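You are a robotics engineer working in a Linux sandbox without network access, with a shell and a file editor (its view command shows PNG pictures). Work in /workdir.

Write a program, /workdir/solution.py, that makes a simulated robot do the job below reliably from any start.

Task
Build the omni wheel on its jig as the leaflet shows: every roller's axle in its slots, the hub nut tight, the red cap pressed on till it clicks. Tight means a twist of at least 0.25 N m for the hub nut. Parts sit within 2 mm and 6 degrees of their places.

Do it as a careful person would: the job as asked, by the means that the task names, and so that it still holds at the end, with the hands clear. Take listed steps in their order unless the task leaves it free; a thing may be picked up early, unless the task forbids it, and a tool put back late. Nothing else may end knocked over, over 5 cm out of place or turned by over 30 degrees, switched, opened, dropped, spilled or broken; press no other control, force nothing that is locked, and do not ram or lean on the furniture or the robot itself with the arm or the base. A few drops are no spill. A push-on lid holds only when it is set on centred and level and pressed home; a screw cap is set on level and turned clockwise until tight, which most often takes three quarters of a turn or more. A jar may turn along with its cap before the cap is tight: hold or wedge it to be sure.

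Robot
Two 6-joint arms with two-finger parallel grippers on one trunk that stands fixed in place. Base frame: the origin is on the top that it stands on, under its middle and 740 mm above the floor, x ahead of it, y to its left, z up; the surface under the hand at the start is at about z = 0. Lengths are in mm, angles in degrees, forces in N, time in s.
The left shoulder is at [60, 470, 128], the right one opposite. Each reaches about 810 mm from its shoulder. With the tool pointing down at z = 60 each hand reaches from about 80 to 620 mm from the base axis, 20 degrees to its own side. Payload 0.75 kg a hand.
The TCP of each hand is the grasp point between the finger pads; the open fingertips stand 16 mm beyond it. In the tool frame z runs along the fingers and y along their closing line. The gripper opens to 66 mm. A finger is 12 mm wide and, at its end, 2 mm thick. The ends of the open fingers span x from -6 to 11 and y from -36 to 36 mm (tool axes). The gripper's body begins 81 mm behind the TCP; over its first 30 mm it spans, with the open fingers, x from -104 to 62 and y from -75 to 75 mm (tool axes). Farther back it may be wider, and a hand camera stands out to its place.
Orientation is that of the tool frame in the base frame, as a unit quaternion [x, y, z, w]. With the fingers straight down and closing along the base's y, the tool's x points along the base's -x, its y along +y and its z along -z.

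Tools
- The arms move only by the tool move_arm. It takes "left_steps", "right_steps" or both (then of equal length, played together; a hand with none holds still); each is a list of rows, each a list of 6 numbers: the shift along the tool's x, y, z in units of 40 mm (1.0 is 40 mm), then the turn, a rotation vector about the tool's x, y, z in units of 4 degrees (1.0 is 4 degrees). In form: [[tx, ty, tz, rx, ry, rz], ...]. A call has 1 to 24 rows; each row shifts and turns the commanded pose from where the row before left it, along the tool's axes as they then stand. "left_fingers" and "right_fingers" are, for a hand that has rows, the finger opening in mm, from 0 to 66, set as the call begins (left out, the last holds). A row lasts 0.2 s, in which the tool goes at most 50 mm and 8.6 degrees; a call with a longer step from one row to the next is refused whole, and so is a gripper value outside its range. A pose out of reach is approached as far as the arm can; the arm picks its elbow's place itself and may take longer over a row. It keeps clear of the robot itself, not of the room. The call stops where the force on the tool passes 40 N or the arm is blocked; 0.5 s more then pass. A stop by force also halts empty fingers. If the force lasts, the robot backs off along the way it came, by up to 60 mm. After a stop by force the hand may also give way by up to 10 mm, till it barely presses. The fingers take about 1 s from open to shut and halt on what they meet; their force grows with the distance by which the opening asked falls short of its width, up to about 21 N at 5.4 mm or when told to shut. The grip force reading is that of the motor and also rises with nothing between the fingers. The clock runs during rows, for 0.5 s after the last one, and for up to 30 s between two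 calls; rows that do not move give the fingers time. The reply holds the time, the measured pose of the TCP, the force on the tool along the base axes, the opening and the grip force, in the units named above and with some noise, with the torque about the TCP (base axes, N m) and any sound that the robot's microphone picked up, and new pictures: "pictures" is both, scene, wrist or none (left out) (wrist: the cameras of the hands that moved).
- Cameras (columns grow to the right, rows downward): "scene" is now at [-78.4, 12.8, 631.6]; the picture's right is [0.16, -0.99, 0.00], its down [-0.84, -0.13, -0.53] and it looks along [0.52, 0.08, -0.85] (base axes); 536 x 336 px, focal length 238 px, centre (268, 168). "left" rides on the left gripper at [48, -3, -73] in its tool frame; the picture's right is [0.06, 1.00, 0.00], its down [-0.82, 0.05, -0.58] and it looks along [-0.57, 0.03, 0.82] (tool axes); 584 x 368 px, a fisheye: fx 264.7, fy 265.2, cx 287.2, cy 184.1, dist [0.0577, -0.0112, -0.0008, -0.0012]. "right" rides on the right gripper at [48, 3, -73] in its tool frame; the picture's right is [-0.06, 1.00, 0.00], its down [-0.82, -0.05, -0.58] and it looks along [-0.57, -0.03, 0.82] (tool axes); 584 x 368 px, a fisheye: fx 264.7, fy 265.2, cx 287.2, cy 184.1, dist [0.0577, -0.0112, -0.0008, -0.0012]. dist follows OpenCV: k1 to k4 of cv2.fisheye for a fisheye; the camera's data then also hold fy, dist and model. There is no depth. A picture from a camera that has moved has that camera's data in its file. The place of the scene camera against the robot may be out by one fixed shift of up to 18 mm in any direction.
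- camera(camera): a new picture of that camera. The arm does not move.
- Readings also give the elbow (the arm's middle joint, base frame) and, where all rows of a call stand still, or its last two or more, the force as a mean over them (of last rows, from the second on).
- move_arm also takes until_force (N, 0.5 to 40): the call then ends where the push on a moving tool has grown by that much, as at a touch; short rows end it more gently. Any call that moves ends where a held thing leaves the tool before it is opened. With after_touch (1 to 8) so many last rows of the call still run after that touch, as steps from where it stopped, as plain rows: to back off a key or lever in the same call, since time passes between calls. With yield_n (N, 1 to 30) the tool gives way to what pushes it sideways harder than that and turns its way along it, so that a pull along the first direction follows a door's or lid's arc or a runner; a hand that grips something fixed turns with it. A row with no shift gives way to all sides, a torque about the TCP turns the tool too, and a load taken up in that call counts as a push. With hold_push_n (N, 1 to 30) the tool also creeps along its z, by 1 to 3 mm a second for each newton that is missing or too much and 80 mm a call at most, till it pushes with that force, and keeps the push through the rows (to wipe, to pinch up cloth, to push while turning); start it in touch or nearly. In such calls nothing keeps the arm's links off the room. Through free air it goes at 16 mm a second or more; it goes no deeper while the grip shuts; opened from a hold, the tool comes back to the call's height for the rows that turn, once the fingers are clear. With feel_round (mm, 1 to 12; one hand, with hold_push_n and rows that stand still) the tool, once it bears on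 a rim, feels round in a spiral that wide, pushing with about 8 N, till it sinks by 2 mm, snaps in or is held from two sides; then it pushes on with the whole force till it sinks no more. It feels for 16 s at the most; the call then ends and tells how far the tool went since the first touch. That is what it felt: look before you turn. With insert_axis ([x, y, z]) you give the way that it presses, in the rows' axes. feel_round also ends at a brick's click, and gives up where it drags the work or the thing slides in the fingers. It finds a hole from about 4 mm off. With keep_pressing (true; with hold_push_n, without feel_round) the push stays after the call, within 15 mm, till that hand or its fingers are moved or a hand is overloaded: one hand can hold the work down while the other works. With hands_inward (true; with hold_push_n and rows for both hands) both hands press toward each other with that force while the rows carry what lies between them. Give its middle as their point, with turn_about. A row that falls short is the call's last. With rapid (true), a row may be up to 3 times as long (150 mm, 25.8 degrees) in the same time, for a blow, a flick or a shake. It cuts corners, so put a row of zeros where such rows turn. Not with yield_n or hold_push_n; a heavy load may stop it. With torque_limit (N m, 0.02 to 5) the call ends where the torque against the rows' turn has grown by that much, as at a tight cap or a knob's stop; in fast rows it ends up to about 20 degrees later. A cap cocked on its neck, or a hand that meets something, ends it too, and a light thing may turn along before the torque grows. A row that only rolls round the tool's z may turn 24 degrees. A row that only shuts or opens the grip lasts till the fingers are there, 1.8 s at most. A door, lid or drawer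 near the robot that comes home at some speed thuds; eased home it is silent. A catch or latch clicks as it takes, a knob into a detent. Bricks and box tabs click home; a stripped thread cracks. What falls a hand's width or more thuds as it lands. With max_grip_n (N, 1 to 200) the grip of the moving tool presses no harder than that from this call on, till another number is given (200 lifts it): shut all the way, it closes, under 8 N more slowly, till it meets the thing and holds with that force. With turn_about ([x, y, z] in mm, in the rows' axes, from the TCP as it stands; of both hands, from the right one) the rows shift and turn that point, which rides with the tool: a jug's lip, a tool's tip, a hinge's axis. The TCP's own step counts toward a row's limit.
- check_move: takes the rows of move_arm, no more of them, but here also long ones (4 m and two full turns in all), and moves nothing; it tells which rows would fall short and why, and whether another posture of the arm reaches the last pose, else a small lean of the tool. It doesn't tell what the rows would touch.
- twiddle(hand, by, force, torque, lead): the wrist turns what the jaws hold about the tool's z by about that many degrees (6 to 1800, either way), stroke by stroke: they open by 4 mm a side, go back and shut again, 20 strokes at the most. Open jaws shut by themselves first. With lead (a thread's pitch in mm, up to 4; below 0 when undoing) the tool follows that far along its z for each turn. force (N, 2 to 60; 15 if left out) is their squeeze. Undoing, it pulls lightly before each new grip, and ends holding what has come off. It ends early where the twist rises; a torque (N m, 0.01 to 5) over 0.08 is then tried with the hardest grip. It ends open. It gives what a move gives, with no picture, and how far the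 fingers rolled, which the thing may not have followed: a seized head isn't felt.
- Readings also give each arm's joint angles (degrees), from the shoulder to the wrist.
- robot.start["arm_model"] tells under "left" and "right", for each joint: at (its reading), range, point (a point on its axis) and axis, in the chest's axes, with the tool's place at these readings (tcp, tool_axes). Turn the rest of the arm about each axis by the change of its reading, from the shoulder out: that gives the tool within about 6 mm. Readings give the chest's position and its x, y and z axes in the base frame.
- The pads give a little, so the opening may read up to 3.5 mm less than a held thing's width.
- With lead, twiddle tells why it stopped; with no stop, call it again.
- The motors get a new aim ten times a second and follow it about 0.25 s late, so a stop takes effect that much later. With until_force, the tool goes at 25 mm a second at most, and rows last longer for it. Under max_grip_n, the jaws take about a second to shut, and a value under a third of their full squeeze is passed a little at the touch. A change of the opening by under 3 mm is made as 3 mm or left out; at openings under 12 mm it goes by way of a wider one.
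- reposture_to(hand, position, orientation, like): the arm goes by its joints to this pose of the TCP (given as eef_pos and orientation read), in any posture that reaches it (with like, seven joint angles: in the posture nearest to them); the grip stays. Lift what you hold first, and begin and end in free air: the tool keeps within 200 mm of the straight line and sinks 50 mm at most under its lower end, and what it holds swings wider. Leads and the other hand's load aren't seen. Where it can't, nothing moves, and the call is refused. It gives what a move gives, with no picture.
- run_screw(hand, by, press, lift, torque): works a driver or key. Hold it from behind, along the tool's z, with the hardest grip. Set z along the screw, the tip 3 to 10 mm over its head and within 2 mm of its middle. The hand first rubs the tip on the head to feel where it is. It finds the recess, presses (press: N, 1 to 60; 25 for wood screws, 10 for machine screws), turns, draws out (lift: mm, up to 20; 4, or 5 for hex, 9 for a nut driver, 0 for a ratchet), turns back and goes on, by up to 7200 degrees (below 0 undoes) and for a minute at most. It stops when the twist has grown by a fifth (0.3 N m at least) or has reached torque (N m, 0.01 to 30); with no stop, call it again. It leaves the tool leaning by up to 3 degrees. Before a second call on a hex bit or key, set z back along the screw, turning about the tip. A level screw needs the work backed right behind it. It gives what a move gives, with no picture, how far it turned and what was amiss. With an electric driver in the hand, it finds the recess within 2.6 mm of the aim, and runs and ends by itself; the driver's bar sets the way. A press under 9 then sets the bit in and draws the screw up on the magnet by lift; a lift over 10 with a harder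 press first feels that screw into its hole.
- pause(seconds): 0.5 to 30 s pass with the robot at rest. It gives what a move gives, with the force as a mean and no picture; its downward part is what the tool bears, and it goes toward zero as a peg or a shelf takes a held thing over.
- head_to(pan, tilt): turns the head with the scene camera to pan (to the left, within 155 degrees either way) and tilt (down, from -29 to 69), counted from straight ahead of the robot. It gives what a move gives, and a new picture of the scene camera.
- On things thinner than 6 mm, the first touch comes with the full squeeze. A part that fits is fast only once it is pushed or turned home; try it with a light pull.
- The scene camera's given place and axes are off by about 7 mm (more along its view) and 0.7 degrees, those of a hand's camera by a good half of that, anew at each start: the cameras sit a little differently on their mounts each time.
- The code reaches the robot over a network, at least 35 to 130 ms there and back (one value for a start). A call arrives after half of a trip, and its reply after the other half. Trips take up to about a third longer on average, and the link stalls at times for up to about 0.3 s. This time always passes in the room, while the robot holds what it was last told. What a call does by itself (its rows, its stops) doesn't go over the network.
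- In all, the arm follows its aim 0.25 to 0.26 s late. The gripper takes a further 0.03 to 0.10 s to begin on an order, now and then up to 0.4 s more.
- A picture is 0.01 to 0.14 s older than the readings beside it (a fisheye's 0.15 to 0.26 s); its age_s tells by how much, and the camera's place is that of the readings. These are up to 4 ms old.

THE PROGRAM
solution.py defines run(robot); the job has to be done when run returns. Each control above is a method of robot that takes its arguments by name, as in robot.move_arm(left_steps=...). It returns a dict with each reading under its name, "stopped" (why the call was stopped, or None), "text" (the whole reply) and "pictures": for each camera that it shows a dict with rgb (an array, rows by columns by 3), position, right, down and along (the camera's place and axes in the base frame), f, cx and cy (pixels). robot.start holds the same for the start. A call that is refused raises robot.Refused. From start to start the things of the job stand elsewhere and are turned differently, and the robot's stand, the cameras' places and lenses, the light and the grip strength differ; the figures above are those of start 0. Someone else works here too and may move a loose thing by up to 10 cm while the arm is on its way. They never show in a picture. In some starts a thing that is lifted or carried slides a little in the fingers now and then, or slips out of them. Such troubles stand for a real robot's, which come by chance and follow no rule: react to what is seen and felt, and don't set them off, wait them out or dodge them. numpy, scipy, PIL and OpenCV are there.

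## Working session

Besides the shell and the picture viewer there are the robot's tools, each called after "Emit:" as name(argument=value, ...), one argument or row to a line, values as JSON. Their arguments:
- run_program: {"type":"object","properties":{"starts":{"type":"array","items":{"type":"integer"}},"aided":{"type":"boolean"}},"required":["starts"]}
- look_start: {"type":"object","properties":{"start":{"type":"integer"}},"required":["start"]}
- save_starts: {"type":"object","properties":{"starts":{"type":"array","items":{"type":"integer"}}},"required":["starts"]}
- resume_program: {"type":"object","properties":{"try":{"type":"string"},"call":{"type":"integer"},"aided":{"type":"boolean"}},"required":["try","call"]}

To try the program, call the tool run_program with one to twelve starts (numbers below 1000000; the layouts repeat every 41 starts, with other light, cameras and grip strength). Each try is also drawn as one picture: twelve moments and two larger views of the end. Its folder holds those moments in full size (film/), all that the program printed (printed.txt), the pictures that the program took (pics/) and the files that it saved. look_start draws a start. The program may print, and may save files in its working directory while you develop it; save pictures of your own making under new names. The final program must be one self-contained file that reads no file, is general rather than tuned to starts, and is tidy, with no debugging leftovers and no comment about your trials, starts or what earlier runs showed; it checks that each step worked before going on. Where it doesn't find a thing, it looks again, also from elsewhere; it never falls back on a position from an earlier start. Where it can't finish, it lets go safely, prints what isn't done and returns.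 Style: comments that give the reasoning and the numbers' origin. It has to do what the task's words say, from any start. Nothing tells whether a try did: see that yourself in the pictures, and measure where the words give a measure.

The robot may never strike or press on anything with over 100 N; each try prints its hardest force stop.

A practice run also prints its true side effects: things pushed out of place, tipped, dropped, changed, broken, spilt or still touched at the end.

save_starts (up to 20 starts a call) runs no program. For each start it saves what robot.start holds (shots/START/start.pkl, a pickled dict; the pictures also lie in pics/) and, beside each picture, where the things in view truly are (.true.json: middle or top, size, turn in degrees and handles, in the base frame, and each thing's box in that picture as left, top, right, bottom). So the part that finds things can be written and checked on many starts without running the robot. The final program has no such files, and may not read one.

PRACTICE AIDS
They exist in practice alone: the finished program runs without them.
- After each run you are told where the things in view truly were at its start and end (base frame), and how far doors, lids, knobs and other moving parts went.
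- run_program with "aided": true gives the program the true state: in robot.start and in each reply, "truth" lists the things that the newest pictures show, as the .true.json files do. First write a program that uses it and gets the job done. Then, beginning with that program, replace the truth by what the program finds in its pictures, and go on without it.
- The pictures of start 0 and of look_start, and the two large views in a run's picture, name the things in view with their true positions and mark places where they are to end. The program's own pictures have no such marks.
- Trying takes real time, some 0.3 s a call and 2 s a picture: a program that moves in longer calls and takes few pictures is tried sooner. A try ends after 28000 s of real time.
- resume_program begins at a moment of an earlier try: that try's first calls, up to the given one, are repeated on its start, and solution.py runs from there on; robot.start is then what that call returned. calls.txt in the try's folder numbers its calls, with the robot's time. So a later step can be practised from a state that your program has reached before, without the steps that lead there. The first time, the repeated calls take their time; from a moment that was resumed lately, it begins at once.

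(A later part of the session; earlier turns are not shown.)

```bash
cd /workdir; ls runs/005_start0 runs/005_start0/pics | head -100 | tr '\n' ' '; cut -c1-260 runs/005_start0/printed.txt | head -120; head -5 runs/005_start0/calls.txt | cut -c1-300
```

```text
runs/005_start0: calls.txt film film.png log.pkl pics printed.txt solution.py  runs/005_start0/pics: 000_left.json 000_left.png 000_right.json 000_right.png 000_scene.json 000_scene.png 002_left.json 002_left.png 003_left.json 003_left.png 005_left.json 005_left.png 006_left.json 006_left.png 007_left.json 007_left.png 009_left.json 009_left.png 012_left.json 012_left.png 013_left.json 013_left.png 014_left.json 014_left.png 016_left.json 016_left.png 017_left.json 017_left.png 018_left.json 018_left.png 020_left.json 020_left.png 074_left.json 074_left.png 076_left.json 076_left.png 077_left.json 077_left.png 078_left.json 078_left.png 080_left.json 080_left.png 084_left.json 084_left.png 088_left.json 088_left.png 089_left.json 089_left.png 090_left.json 090_left.png 096_right.json 096_right.png 097_right.json 097_right.png 098_right.json 098_right.png 099_right.json 099_right.png 101_right.json 101_right.png 102_right.json 102_right.png 106_right.json 106_right.png 107_right.json 107_right.png /workdir/runs/005_start0 ['.link', 'solution.py', 'printed.txt', 'pics']
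t: 2.8
left_eef_pos: [288.3, 206.5, 276.9]
left_orientation: [0.0, 1.0, 0.003, -0.003]
left_force: [0.4, -0.3, 0.9]
left_wrist_torque: [0.1, 0.01, 0.02]
left_grip_width: 65.9
left_grasp_force: 0.1
left_joint angles: [49.1, -1.1, 0.0, 82.0, 0.0, 99.6, 49.0]
left_elbow: [95.0, 430.1, 428.9]
right_eef_pos: [302.8, -347.6, 248.1]
right_orientation: [-0.256, 0.967, 0.004, -0.003]
right_force: [5.1, 1.8, 2.7]
right_wrist_torque: [0.02, -0.13, -0.04]
right_grip_width: 65.9
right_grasp_force: 0.1
right_joint angles: [26.3, -16.2, 0.0, 103.3, 0.6, 93.2, -3.4]
right_elbow: [36.0, -482.2, 433.2]
right joints allow a turn about the tool's z of: [180.0, -170.0]
chest position: [0.1, 0.0, 127.7]
chest axes: [[1.0, 0.0, 0.0], [0.0, 1.0, 0.0], [0.0, 0.0, 1.0]]
head pan, tilt: [8.9, 58.1]
dict_keys(['stopped', 'text', 't', 'left_eef_pos', 'left_orientation', 'left_force', 'left_wrist_torque', 'left_grip_width', 'left_grasp_force', 'left_joint angles', 'left_elbow', 'right_eef_pos', 'right_orientation', 'right_force', 'right_wrist_torque', 'righ
0 0 170 (array([-0.3,  1.3,  1.7]), array([0.3, 0. , 0. ])) [-3.9, 6.3, -1.3] [57.2, 16.3, 0.0, 79.1, -0.1, 85.0, 57.2] 4.9 3.7875289916992188
0 -30 140 (array([ 3.3, -0.8, -9.4]), array([1.5, 0.6, 0.1])) [4.5, -7.9, 1.0] [60.4, 16.1, 0.0, 87.3, -0.2, 78.2, 60.5] 6.3 5.3829522132873535
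-36 -30 140 (array([ 0.9, -1.7, -9.5]), array([1.2, 0.4, 0.3])) [2.8, -6.7, -1.7] [58.9, 13.6, 0.0, 90.9, -0.2, 76.8, 23.1] 8.4 7.555102348327637
-72 -30 140 (array([-0.9, -1. , -9.5]), array([1.3, 0.6, 0.2])) [4.4, -7.0, 0.9] [56.5, 13.2, 0.0, 91.6, -0.2, 76.7, -15.3] 10.6 9.85075855255127
-108 -30 140 (array([-1.6,  2. ,  1. ]), array([ 0. , -0.3,  0. ])) [-3.5, 5.1, -1.1] [54.2, 13.1, 0.0, 89.6, -0.2, 77.2, -53.8] 12.8 12.035974025726318
-144 -30 140 (array([-2.4, -0.2,  1.9]), array([-0.1, -0.4,  0.3])) [-4.6, 6.6, -3.4] [53.7, 16.5, 0.0, 84.5, -0.2, 78.7, -90.1] 14.9 14.224621772766113
36 -30 140 (array([1.5, 1.5, 1.4]), array([ 0.1, -0.3, -0.3])) [-3.5, 7.6, -2.2] [61.0, 17.4, 0.0, 83.2, -0.3, 79.2, 96.8] 21.6 18.925318479537964
72 -30 140 (array([-1.7,  2.2,  1.5]), array([ 0. , -0.4, -0.3])) [-4.7, 7.4, -2.3] [60.3, 20.3, 0.0, 78.8, -0.3, 80.6, 132.1] 23.8 21.124663591384888
-60 40 150 (array([  0.7,  -0.2, -12. ]), array([1.3, 0.6, 0.1])) [3.5, -6.9, -0.8] [57.0, 10.8, 0.0, 96.8, 1.4, 48.9, -3.7] 28.8 25.428613424301147
-60 -70 90 (array([1.9, 0.6, 2.7]), array([-0.4, -0.3,  0.1])) [-3.5, 6.3, 0.4] [57.0, 19.8, 0.0, 91.5, -1.0, 88.2, -2.7] 31.2 27.59036111831665
-60 -70 70 (array([ 0.5, -1.6, -7.9]), array([1.1, 0.5, 0.1])) [3.7, -6.9, -0.8] [56.9, 11.1, 0.0, 108.8, -0.2, 61.5, -3.0] 32.7 29.24630904197693
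-24 -70 70 (array([ 0.7,  2.8, -0.4]), array([ 0. , -0.4, -0.1])) [-1.3, 5.4, 0.0] [62.9, 11.1, 0.0, 107.1, -0.4, 61.8, 38.9] 34.9 31.24858856201172
12 -70 70 (array([2.4, 3.7, 1.4]), array([-0.1, -0.5,  0.2])) [-2.6, 6.8, 0.0] [65.9, 17.1, 0.0, 97.8, -0.4, 64.9, 78.1] 37.0 33.37312650680542
0 1 [296.7 129.7 160. ] (array([ -2.3,  -0.3, -10. ]), array([ 1.3,  0.7, -0.1])) [-2.2, 0.5, -3.9] [55.3, 12.6, 0.0, 86.6, -0.2, 82.3, 5.3]
0 1 [297.8 130.4 160.4] (array([-2.2,  0.4, -9.6]), array([ 1.3,  0.7, -0.1])) [-2.2, 1.2, -2.6] [55.1, 12.6, 0.0, 86.6, -0.2, 82.3, 5.1]
0 1 [298.2 129.8 161.4] (array([-2.8, -0.2, -8.6]), array([ 1.2,  0.6, -0.1])) [-1.5, 2.4, -3.3] [55.1, 12.6, 0.0, 86.4, -0.2, 82.3, 5.1]
0 1 [298.8 129.9 162.8] (array([-3.2, -0.1, -7.2]), array([ 1.2,  0.4, -0.1])) [-1.7, 2.0, -2.9] [55.0, 12.6, 0.0, 86.2, -0.2, 82.5, 5.0]
0 1 [300.  129.4 164.1] (array([-3. , -0.6, -5.9]), array([ 0.9,  0.3, -0.1])) [-2.3, 3.7, -3.4] [54.9, 12.6, 0.0, 85.9, -0.2, 82.6, 4.9]
0 1 [301.3 130.  164.7] (array([-2.7,  0. , -5.3]), array([ 0.8,  0.3, -0.1])) [-2.2, 2.7, -3.3] [54.8, 12.5, 0.0, 85.8, -0.2, 82.6, 4.8]
0 -1 [301.4 129.9 164.9] (array([-1.6, -0.1, -5.1]), array([ 0.8,  0.3, -0.1])) [-2.2, 1.3, -1.8] [54.7, 12.5, 0.0, 85.7, -0.2, 82.6, 4.8]
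0 -1 [301.5 129.9 165.1] (array([-0.5, -0.1, -4.9]), array([ 0.8,  0.3, -0.1])) [-1.0, 1.1, -2.0] [54.7, 12.5, 0.0, 85.7, -0.3, 82.6, 4.8]
0 -1 [301.5 129.8 165.2] (array([ 0.5, -0.2, -4.8]), array([ 0.8,  0.3, -0.1])) [0.4, -0.4, 0.4] [54.7, 12.5, 0.0, 85.7, -0.3, 82.6, 4.8]
0 -1 [301.3 129.5 165.3] (array([ 1.3, -0.5, -4.7]), array([ 0.7,  0.2, -0.1])) [2.0, -0.3, -0.1] [54.8, 12.5, 0.0, 85.7, -0.3, 82.6, 4.8]
0 -1 [301.2 129.4 165.4] (array([ 2.2, -0.6, -4.6]), array([ 0.7,  0.2, -0.1])) [0.9, -1.1, -0.5] [54.8, 12.5, 0.0, 85.7, -0.3, 82.6, 4.8]
0 -1 [300.8 129.2 165.5] (array([ 2.8, -0.8, -4.5]), array([ 0.7,  0.2, -0.1])) [0.5, -1.8, -0.9] [54.9, 12.5, 0.0, 85.7, -0.3, 82.6, 4.9]
0 -1 [299.7 128.9 165.3] (array([ 2.7, -1.1, -4.7]), array([ 0.8,  0.3, -0.1])) [4.2, -5.0, 2.5] [55.1, 12.5, 0.0, 85.7, -0.3, 82.6, 5.0]
0 -1 [298.8 128.3 165.2] (array([ 2.8, -1.7, -4.8]), array([ 0.8,  0.3, -0.1])) [4.1, -5.6, 1.2] [55.2, 12.5, 0.0, 85.8, -0.3, 82.6, 5.1]
1 1 [298.  129.1 164. ] (array([ 2. , -1.9, -6. ]), array([ 1.1,  0.4, -0.1])) [4.3, -6.6, 1.1] [55.2, 12.5, 0.0, 86.1, -0.3, 82.6, 5.2]
1 1 [296.9 130.2 162.2] (array([ 0.9, -1.8, -7.8]), array([ 1.3,  0.7, -0.1])) [5.8, -5.7, 1.7] [55.2, 12.5, 0.0, 86.4, -0.3, 82.6, 5.2]
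1 1 [296.1 131.7 160.9] (array([ 0.1, -1.3, -9.1]), array([ 1.5,  0.7, -0.1])) [5.4, -6.6, 1.0] [55.2, 12.3, 0.0, 86.9, -0.3, 82.5, 5.2]
1 1 [296.1 131.8 160.7] (array([ 0.1, -2.2, -9.3]), array([ 1.5,  0.7, -0.1])) [5.5, -8.2, 1.1] [55.2, 12.3, 0.0, 87.0, -0.3, 82.4, 5.2]
1 1 [296.  131.9 160.7] (array([ 0. , -3.1, -9.3]), array([ 1.5,  0.7, -0.1])) [4.3, -6.2, 0.5] [55.2, 12.2, 0.0, 87.0, -0.3, 82.4, 5.2]
1 1 [295.5 132.7 161.4] (array([-0.5, -3.3, -8.6]), array([ 1.4,  0.6, -0.1])) [4.9, -7.4, 2.2] [55.2, 12.0, 0.0, 87.2, -0.3, 82.4, 5.2]
1 -1 [295.5 132.9 161.3] (array([-0.5, -2.1, -8.7]), array([ 1.4,  0.6, -0.1])) [4.6, -7.3, 1.5] [55.2, 12.0, 0.0, 87.3, -0.3, 82.4, 5.2]
1 -1 [295.5 132.9 161.4] (array([-0.5, -1.1, -8.6]), array([ 1.4,  0.6, -0.1])) [2.8, -3.5, 0.1] [55.2, 12.0, 0.0, 87.3, -0.3, 82.3, 5.2]
1 -1 [295.6 132.9 161.6] (array([-0.4, -0.1, -8.4]), array([ 1.4,  0.6, -0.1])) [-0.5, 0.2, -2.5] [55.2, 11.9, 0.0, 87.3, -0.3, 82.3, 5.2]
1 -1 [295.6 132.7 161.9] (array([-0.4,  0.7, -8.1]), array([ 1.3,  0.7, -0.1])) [-0.5, 2.3, -2.4] [55.2, 11.9, 0.0, 87.2, -0.3, 82.3, 5.2]
1 -1 [295.7 132.5 162.4] (array([-0.3,  1.5, -7.6]), array([ 1.3,  0.5, -0.1])) [-2.3, 2.0, -2.8] [55.2, 11.9, 0.0, 87.1, -0.3, 82.3, 5.2]
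1 -1 [295.8 132.3 162.7] (array([-0.2,  2.3, -7.3]), array([ 1.2,  0.4, -0.1])) [-1.0, 2.1, -3.6] [55.2, 11.9, 0.0, 87.1, -0.3, 82.3, 5.2]
1 -1 [296.3 131.2 164.2] (array([ 0.3,  2.2, -5.8]), array([ 0.9,  0.3, -0.1])) [-1.8, 2.5, -1.8] [55.2, 11.9, 0.0, 86.8, -0.3, 82.3, 5.2]
1 -1 [296.2 130.2 165.1] (array([ 0.2,  2.2, -4.9]), array([ 0.9,  0.2, -0.1])) [-2.2, 3.8, -2.9] [55.3, 11.9, 0.0, 86.6, -0.3, 82.3, 5.3]
2 1 [296.2 129.7 165.8] (array([ 0.2,  1.7, -5.2]), array([ 0.8,  0.1, -0.1])) [-2.0, 4.0, -3.7] [55.4, 11.9, 0.0, 86.5, -0.3, 82.4, 5.3]
2 1 [296.1 129.7 166. ] (array([ 0.1,  1.7, -6. ]), array([ 0.8,  0.1, -0.1])) [-1.5, 1.7, -2.5] [55.4, 11.9, 0.0, 86.5, -0.3, 82.4, 5.3]
2 1 [296.1 129.3 168.7] (array([ 0.1,  1.3, -4.3]), array([ 0.8,  0.1, -0.1])) [-1.9, 4.3, -4.4] [55.4, 11.9, 0.0, 86.0, -0.3, 82.9, 5.4]
2 1 [296.1 129.3 169. ] (array([ 0.1,  1.3, -5. ]), array([ 0.8,  0.1, -0.1])) [-2.0, 3.7, -3.0] [55.4, 11.9, 0.0, 85.9, -0.3, 83.0, 5.4]
2 1 [296.1 129.3 169.4] (array([ 0.1,  1.3, -5.6]), array([0.9, 0.2, 0. ])) [-1.5, 3.8, -3.4] [55.4, 11.9, 0.0, 85.8, -0.3, 83.2, 5.4]
2 1 [296.  129.4 169.9] (array([ 0. ,  1.4, -6.1]), array([0.9, 0.2, 0. ])) [-2.6, 3.0, -3.3] [55.4, 11.9, 0.0, 85.7, -0.3, 83.3, 5.4]
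2 -1 [295.9 129.1 170.4] (array([-0.1,  1.1, -4.6]), array([ 0.9,  0.2, -0.2])) [-0.3, 2.4, -2.9] [55.4, 11.9, 0.0, 85.7, -0.3, 83.3, 5.4]
2 -1 [295.9 129.  170.5] (array([-0.1,  1. , -3.5]), array([ 0.8,  0.1, -0.1])) [0.4, -0.9, 0.6] [55.4, 11.9, 0.0, 85.6, -0.3, 83.3, 5.4]
2 -1 [296.1 128.6 170.6] (array([ 0.1,  0.6, -2.4]), array([ 0.7,  0.1, -0.1])) [1.1, -0.8, 0.8] [55.4, 11.9, 0.0, 85.6, -0.3, 83.2, 5.4]
2 -1 [296.5 128.2 170.3] (array([ 0.5,  0.2, -1.7]), array([ 0.5,  0. , -0.1])) [3.4, -3.4, 2.8] [55.5, 11.9, 0.0, 85.7, -0.3, 83.0, 5.4]
2 -1 [296.3 128.2 170.2] (array([ 0.3,  0.2, -0.8]), array([ 0.5,  0. , -0.1])) [1.3, -2.1, 1.8] [55.5, 11.9, 0.0, 85.7, -0.3, 83.0, 5.5]
2 -1 [296.5 127.9 170.1] (array([ 0.5, -0.1,  0.1]), array([ 0.4, -0. , -0.1])) [2.6, -2.1, 0.8] [55.5, 11.8, 0.0, 85.7, -0.3, 82.8, 5.5]
2 -1 [296.3 127.9 168.5] (array([ 0.3, -0.1, -0.5]), array([ 0.5,  0. , -0.1])) [3.3, -4.0, 2.7] [55.5, 11.8, 0.0, 86.0, -0.3, 82.6, 5.5]
2 -1 [296.7 127.4 168.3] (array([ 0.7, -0.6,  0.3]), array([ 0.3, -0.1, -0.1])) [2.2, -3.7, 1.6] [55.5, 11.8, 0.0, 86.1, -0.3, 82.3, 5.5]
53.435137033462524
[465, 496, 70] (array([ 2.4, -2.5,  5.7]), array([-0.5, -0.5, -0.2])) [1.9, -0.3, 3.3] [-3.6, 15.0, 0.0, 100.1, 0.6, 64.7, -4.1] 78.3 57.58422303199768
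[430, 496, 70] (array([ 1.8, -2.5, -7.9]), array([-0.7,  1.6, -0.2])) [7.8, -0.9, 0.1] [-3.9, 11.4, 0.0, 108.3, 0.6, 62.0, -4.4] 79.6 59.23933005332947
[465, 530, 70] (array([-1.5, -3.8,  0.6]), array([-0.7,  0.1, -0. ])) [-7.3, -2.0, -0.4] [-8.3, 15.6, 0.0, 100.2, 0.8, 64.4, -68.6] 82.4 61.49896430969238
[465, 470, 70] (array([ 0.3,  0.4, -2.8]), array([-0.6,  0.3,  0.1])) [0.7, 0.9, 0.9] [-0.4, 15.6, 0.0, 100.9, 0.7, 63.9, 59.4] 87.0 64.65577268600464
[490, 496, 100] (array([  1.1,  -1.5, -10.7]), array([-0.7,  1.6,  0.1])) [5.5, -0.1, -1.5] [-4.3, 6.2, 0.0, 113.2, 3.9, 37.4, -6.7] 89.9 67.4339919090271
[380, 496, 50] (array([ 4. , -0.9,  1.4]), array([-0.9, -0.8, -0.2])) [1.5, 0.3, 3.5] [-3.9, 18.7, 0.0, 103.4, -0.9, 82.1, -4.1] 95.0 71.38381123542786
[292, 201, 60] (array([ 3.5, -1.2,  6.8]), array([-0.8, -0.6,  0. ])) [0.6, -0.6, 3.5] [48.9, 7.2, 0.0, 113.2, 0.1, 58.6, 8.8] 100.9 75.70324397087097
[180, 188, 50] (array([ 2.2,  2.8, -4.9]), array([ 0.9, -0. ,  0.2])) [2.9, -5.5, -1.3] [66.7, 1.8, 0.0, 125.4, -0.5, 53.7, 17.1] 102.6 77.6296055316925
[180, 188, 50] (array([ 0.6,  2.1, -5.1]), array([ 0.9, -0.3,  0.6])) [0.5, -0.3, -3.0] [67.0, 1.7, 0.0, 125.4, -0.7, 53.6, -72.0] 106.2 80.53793740272522
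[201, -244, 60] (array([2.1, 3.1, 7.9]), array([ 1.1, -0.5,  0. ])) [-0.4, 0.5, 3.4] [57.9, -8.1, 0.0, 131.7, 0.3, 55.3, -2.3] 114.2 86.09985208511353
[180, -270, 60] (array([ 0.1,  1.9, -1.6]), array([-0.1,  0.1,  0.1])) [3.0, 4.9, -1.0] [59.1, -12.7, 0.0, 138.6, 0.2, 54.3, -1.1] 115.6 87.71518540382385
[180, -244, 60] (array([-1.6, -1.3,  3. ]), array([ 0.8, -0.3,  0. ])) [-0.8, -3.6, 1.1] [62.1, -10.4, 0.0, 135.1, 0.1, 54.4, 62.0] 118.3 90.05235695838928
[201, -270, 60] (array([ 0.4,  1.3, -0.3]), array([ 0.1,  0.1, -0. ])) [3.6, 5.4, -2.1] [54.8, -10.9, 0.0, 136.5, 0.1, 54.4, -65.3] 122.9 93.48382639884949
[210, -230, 90] (array([ 0.8, -0.2, -1.4]), array([0.2, 0.4, 0.3])) [3.6, 4.0, 0.1] [56.4, -21.6, 0.0, 143.6, 3.7, 33.3, -6.6] 125.9 96.0349178314209
[160, -310, 45] (array([ 1.4, -1.1,  2. ]), array([ 1.2, -0.6,  0.1])) [-2.3, -4.0, -0.5] [58.2, -2.6, 0.0, 134.6, -0.7, 71.8, -1.6] 128.4 98.22124671936035
[510, -193, 50] (array([2.3, 1. , 8.6]), array([ 0.9, -0.3,  0.4])) [0.8, 0.3, 1.9] [31.4, 39.1, 0.0, 63.5, 0.6, 76.8, 0.8] 135.0 102.98374009132385
[470, -220, 35] (array([0. , 2.9, 4.6]), array([ 0.7, -0.1, -0.1])) [-10.1, -5.1, -1.4] [31.2, 50.5, 0.0, 49.5, 1.2, 104.6, 1.1] 136.8 104.80553603172302
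[{'name': 'rubber roller', 'centre': [140.0, 326.0, 12.0], 'size': [50.0, 24.0, 24.0], 'yaw': -132.0, 'tilt': 0, 'foot_top_z': [0.0, 24.0]}, {'name': 'rubber roller', 'centre': [132.0, -23.0, 12.0], 'size': [50.0, 24.0, 24.0], 'yaw': 171.0, 'tilt': 0, 'foot_to
1 2.8 s move_arm
2 4.9 s move_arm
3 6.3 s move_arm
4 8.4 s move_arm
5 10.6 s move_arm
```

```bash
cd /workdir; cat > mont.py <<'E'
import sys, cv2, numpy as np
def mont(ims,dst,cols=2,k=1.3,rot=True,box=None,labels=None):
    out=[]
    for i,im in enumerate(ims):
        if isinstance(im,str): lab=im.split('/')[-1]; im=cv2.imread(im)
        else: lab=str(i)
        if labels: lab=labels[i]
        if rot: im=im[::-1,::-1]
        if box: im=im[box[1]:box[3],box[0]:box[2]]
        im=cv2.resize(np.ascontiguousarray(im),None,fx=k,fy=k,interpolation=cv2.INTER_CUBIC)
        cv2.putText(im,lab,(5,15),0,0.5,(0,255,255),1); out.append(im)
    while len(out)%cols: out.append(out[0]*0)
    cv2.imwrite(dst,np.vstack([np.hstack(out[i:i+cols]) for i in range(0,len(out),cols)]))
if __name__=='__main__':
    import glob
    d,dst,cols,k=sys.argv[1:5]; box=None; ids=sys.argv[5:]
    if ',' in ids[0]: box=[int(x) for x in ids[0].split(',')]; ids=ids[1:]
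    mont([sorted(glob.glob(f'{d}/pics/{i}*.png'))[0] for i in ids],dst,int(cols),float(k),True,box)
E
python3 mont.py runs/005_start0 v/a.png 3 1 002 003 005 006 007 009 012 013 014 016 017 018; python3 mont.py runs/005_start0 v/b.png 3 1 074 076 080 084 088 089 090 096 101 102 106 107
```

```text
(no output)
```

View /workdir/v/a.png

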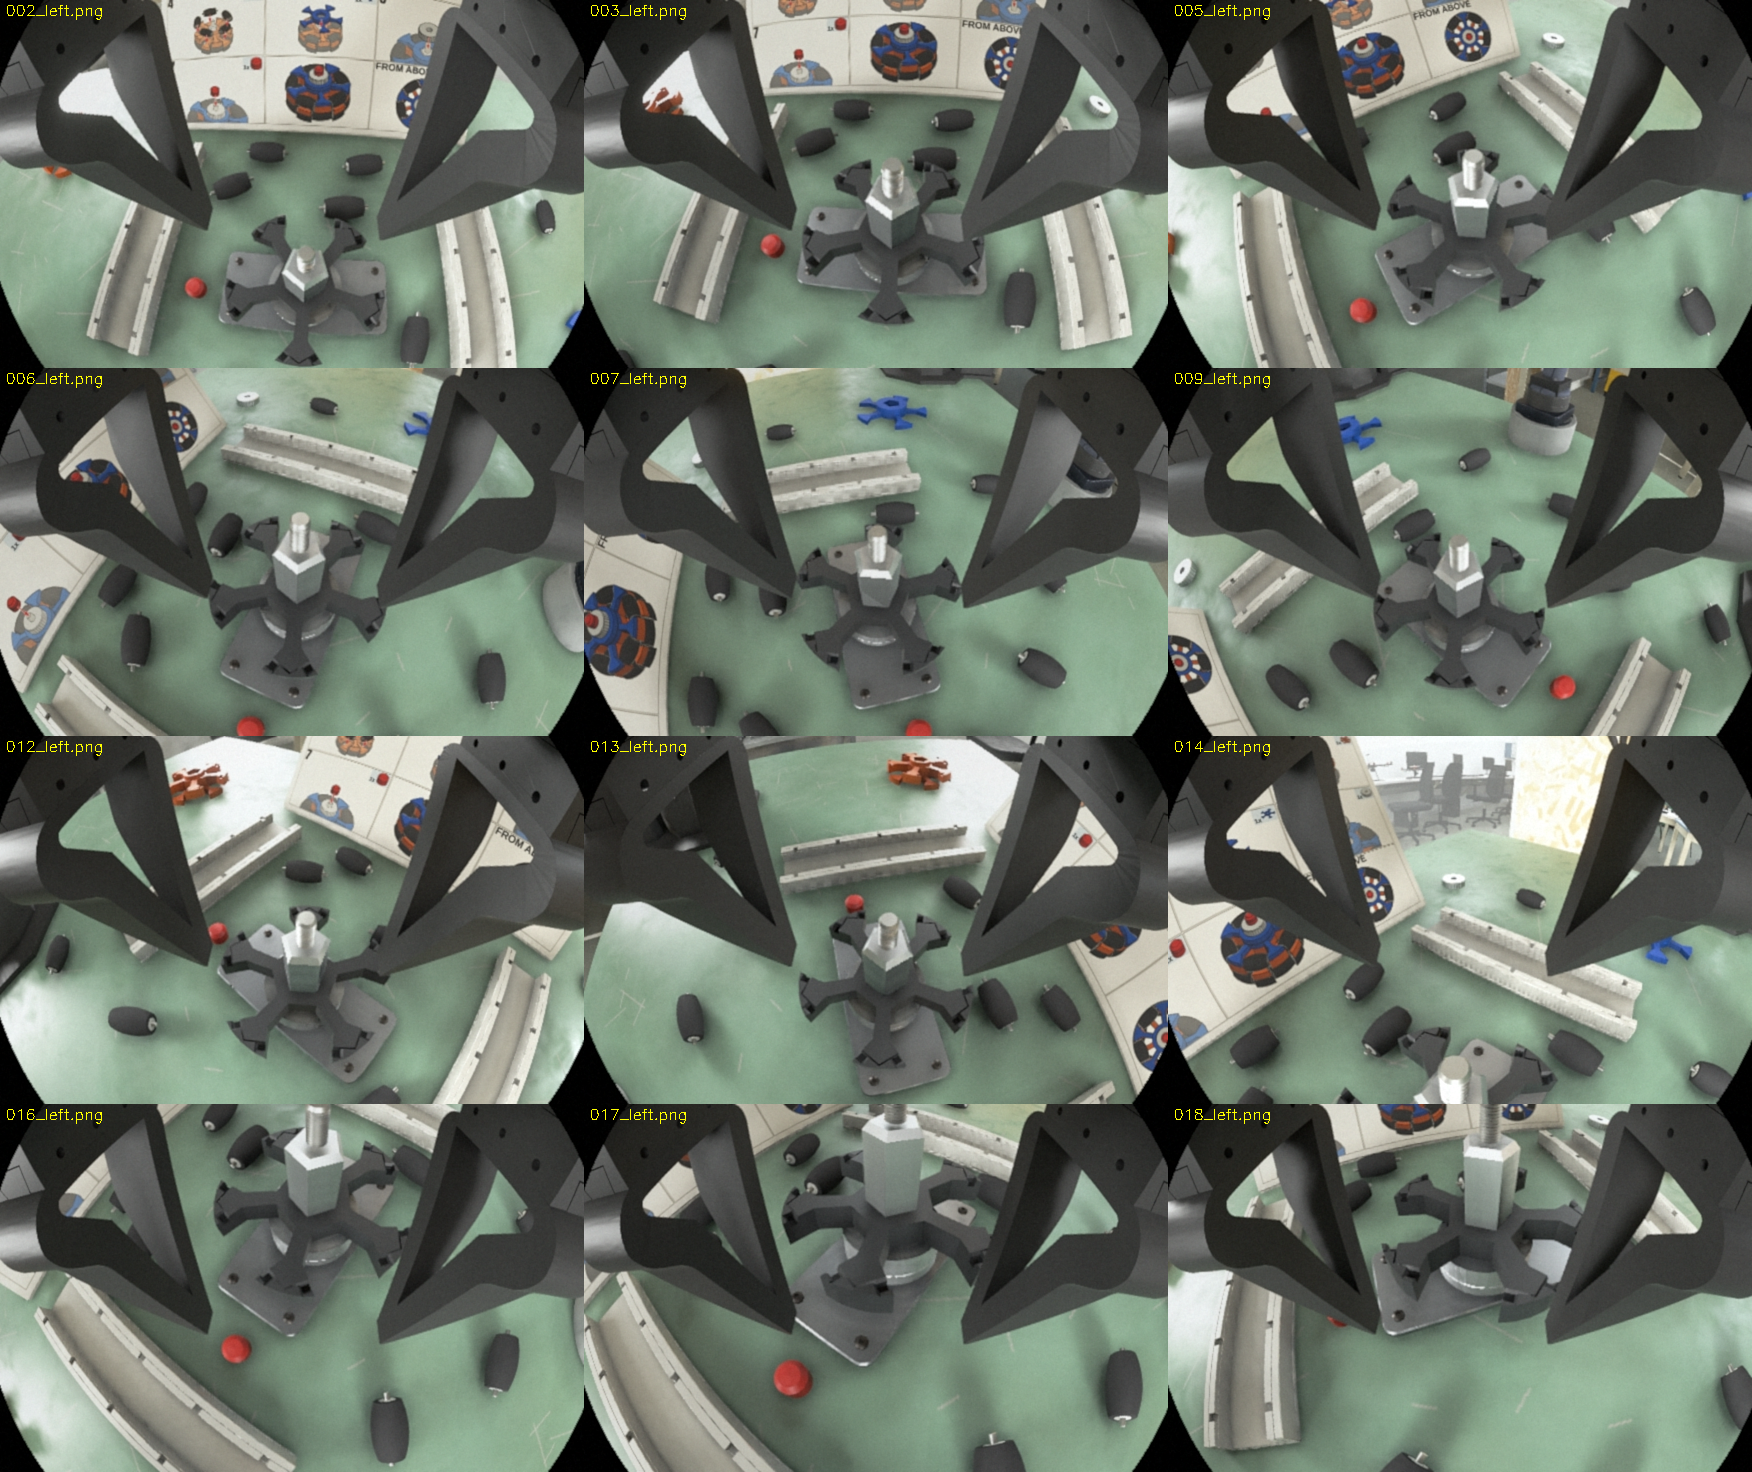

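View /workdir/v/b.png

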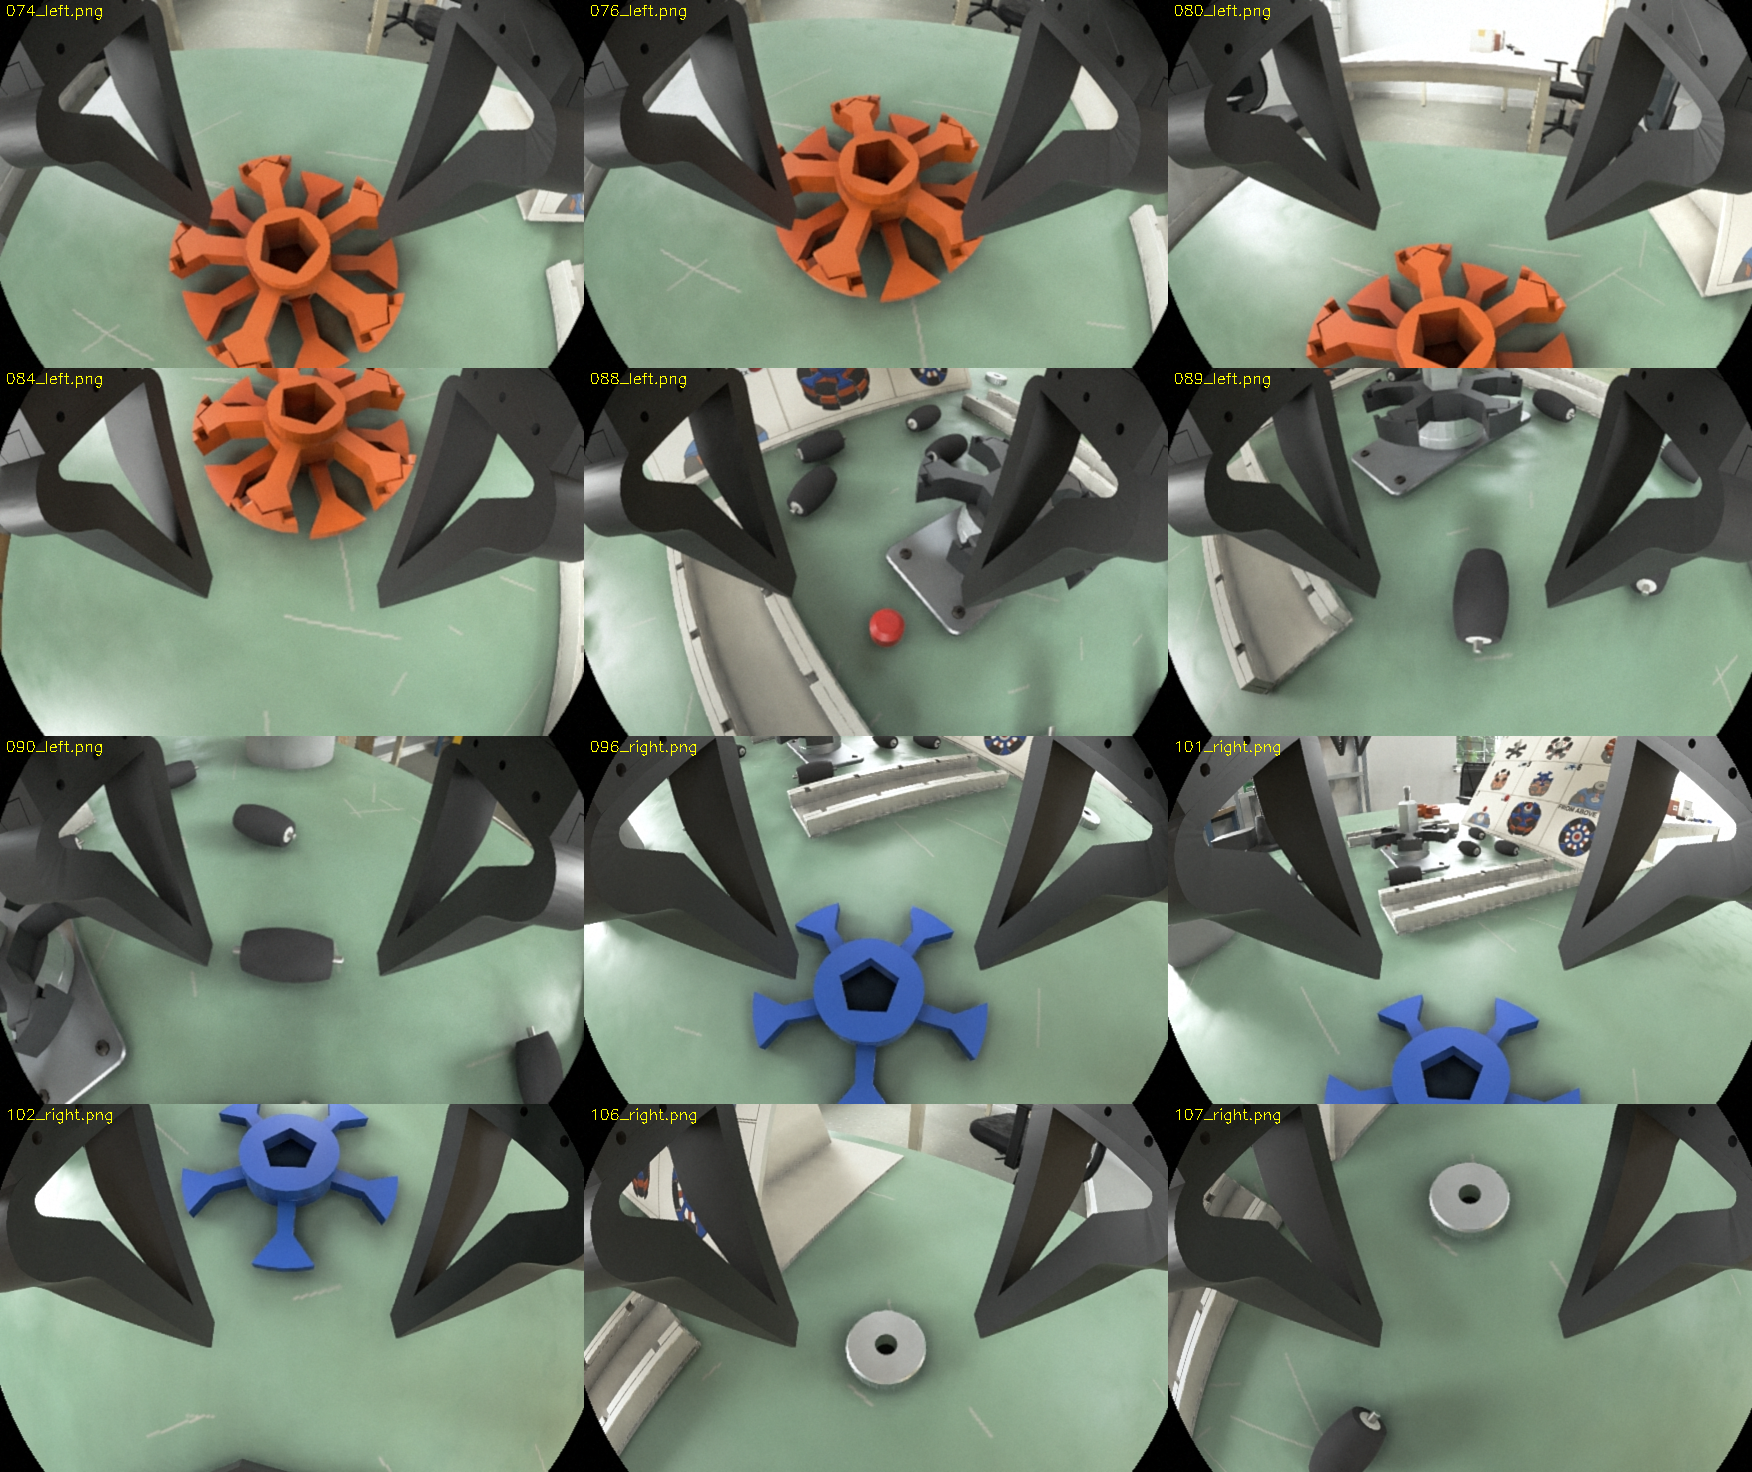

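```bash
cd /workdir; python3 mont.py runs/005_start0 v/a.png 2 3.4 170,0,430,230 084 ; python3 mont.py runs/005_start0 v/b.png 2 3.4 170,80,430,310 076;  python3 mont.py runs/005_start0 v/c.png 2 3.4 180,0,440,230 017 018; python3 - <<'E'
import cv2,numpy as np
a=cv2.imread('v/a.png');b=cv2.imread('v/b.png');c=cv2.imread('v/c.png')
w=a.shape[1]//2
c=(255*(c/255.)**0.6).astype(np.uint8)
cv2.imwrite('v/a.png',np.vstack([np.hstack([a[:,:w],b[:,:w]]),c]))
E
```

```text
(no output)
```

View /workdir/v/a.png

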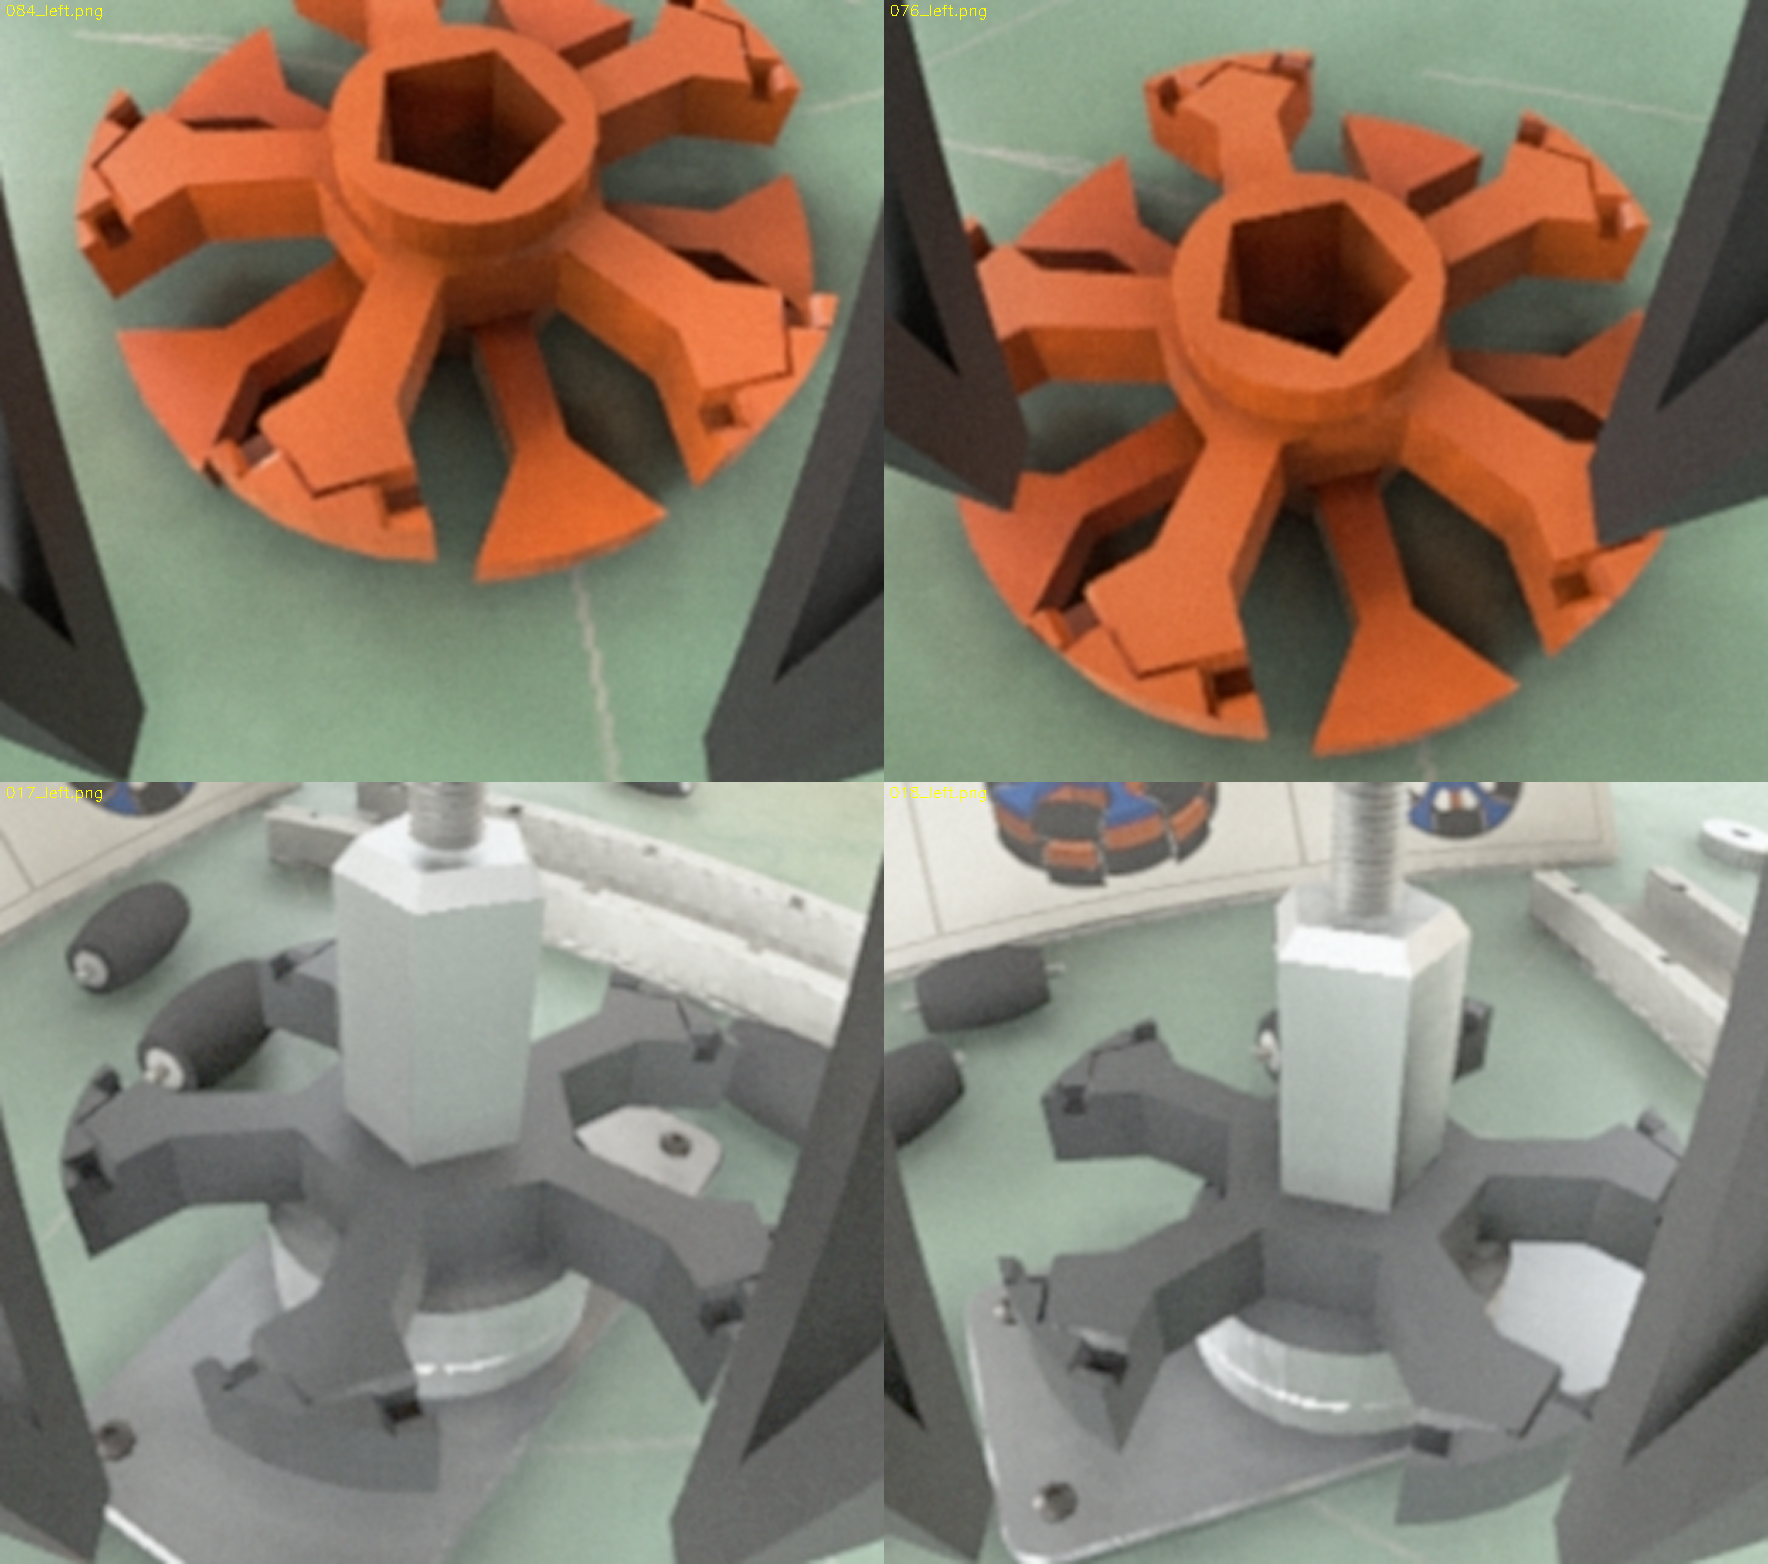

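```bash
cd /workdir; cat > geo.py <<'E'
import numpy as np, cv2, pickle, json, glob
from scipy.spatial.transform import Rotation as Rot
def rv(v): return cv2.Rodrigues(np.radians(np.asarray(v,float)))[0]
def vr(R): return np.degrees(Rot.from_matrix(R).as_rotvec())
def frame(p=(0,0,0),R=None):
    T=np.eye(4); T[:3,3]=p
    if R is not None: T[:3,:3]=R
    return T
def inv(T): return frame(-T[:3,:3].T@T[:3,3],T[:3,:3].T)
def app(T,P): return np.asarray(P,float)@T[:3,:3].T+T[:3,3]
def nudge(d): return frame(d[:3],rv(d[3:6]))
def twist(T): return np.r_[T[:3,3],vr(T[:3,:3])]
class Pic:
    def __init__(s,d):
        s.rgb=d['rgb']; s.f=np.array([d['f'],d.get('fy',d['f'])]); s.c=np.array([d['cx'],d['cy']])
        s.k=d.get('dist'); R=np.array([d['right'],d['down'],d['along']],float).T
        u,_,v=np.linalg.svd(R); s.T=frame(d['position'],u@v)
    def px(s,P):
        if s.k is None: return P[...,:2]/np.maximum(P[...,2:],1e-6)*s.f+s.c
        r=np.hypot(P[...,0],P[...,1])+1e-9; t=np.minimum(np.arctan2(r,P[...,2]),1.6); t2=t*t; k=s.k
        td=t*(1+t2*(k[0]+t2*(k[1]+t2*(k[2]+t2*k[3]))))
        return P[...,:2]*(td/r)[...,None]*s.f+s.c
    def ray(s,uv):
        m=(np.asarray(uv,float)-s.c)/s.f
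        if s.k is None: d=np.concatenate([m,np.ones_like(m[...,:1])],-1); return d/np.linalg.norm(d,axis=-1,keepdims=True)
        td=np.linalg.norm(m,axis=-1)+1e-9; t=td.copy(); k=s.k
        for _ in range(8): t2=t*t; t=td/(1+t2*(k[0]+t2*(k[1]+t2*(k[2]+t2*k[3]))))
        return np.concatenate([m*(np.sin(t)/td)[...,None],np.cos(t)[...,None]],-1)
def loadpic(path):
    d=json.load(open(path.replace('.png','.json'))); d['rgb']=cv2.imread(path)[...,::-1].copy(); return Pic(d)
def runpic(run,i): return loadpic(sorted(glob.glob(f'{run}/pics/{i:03d}_*.png'))[0])
def rect(pic,T,c,z,half=80,k=5):
    g=np.arange(-half,half,1/k); X,Y=np.meshgrid(-g,-g,indexing='ij')
    uv=pic.px(app(inv(T),np.stack([X+c[0],Y+c[1],X*0+z],-1))).astype(np.float32)
    return cv2.remap(pic.rgb,uv[...,0],uv[...,1],cv2.INTER_CUBIC)[...,::-1]
E
python3 - <<'E'
from geo import *
r='runs/005_start0'
a=[]
for i,c,z in [(74,(465,496),28),(96,(201,-244),7),(2,(300,100),40)]:
    p=runpic(r,i); im=np.ascontiguousarray(rect(p,p.T,c,z,80,3.6))
    for t in range(0,576,36): cv2.line(im,(t,0),(t,8),(0,255,255)); cv2.line(im,(0,t),(8,t),(0,255,255))
    a.append(im)
cv2.imwrite('v/a.png',np.hstack(a))
E
```

```text
(no output)
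```

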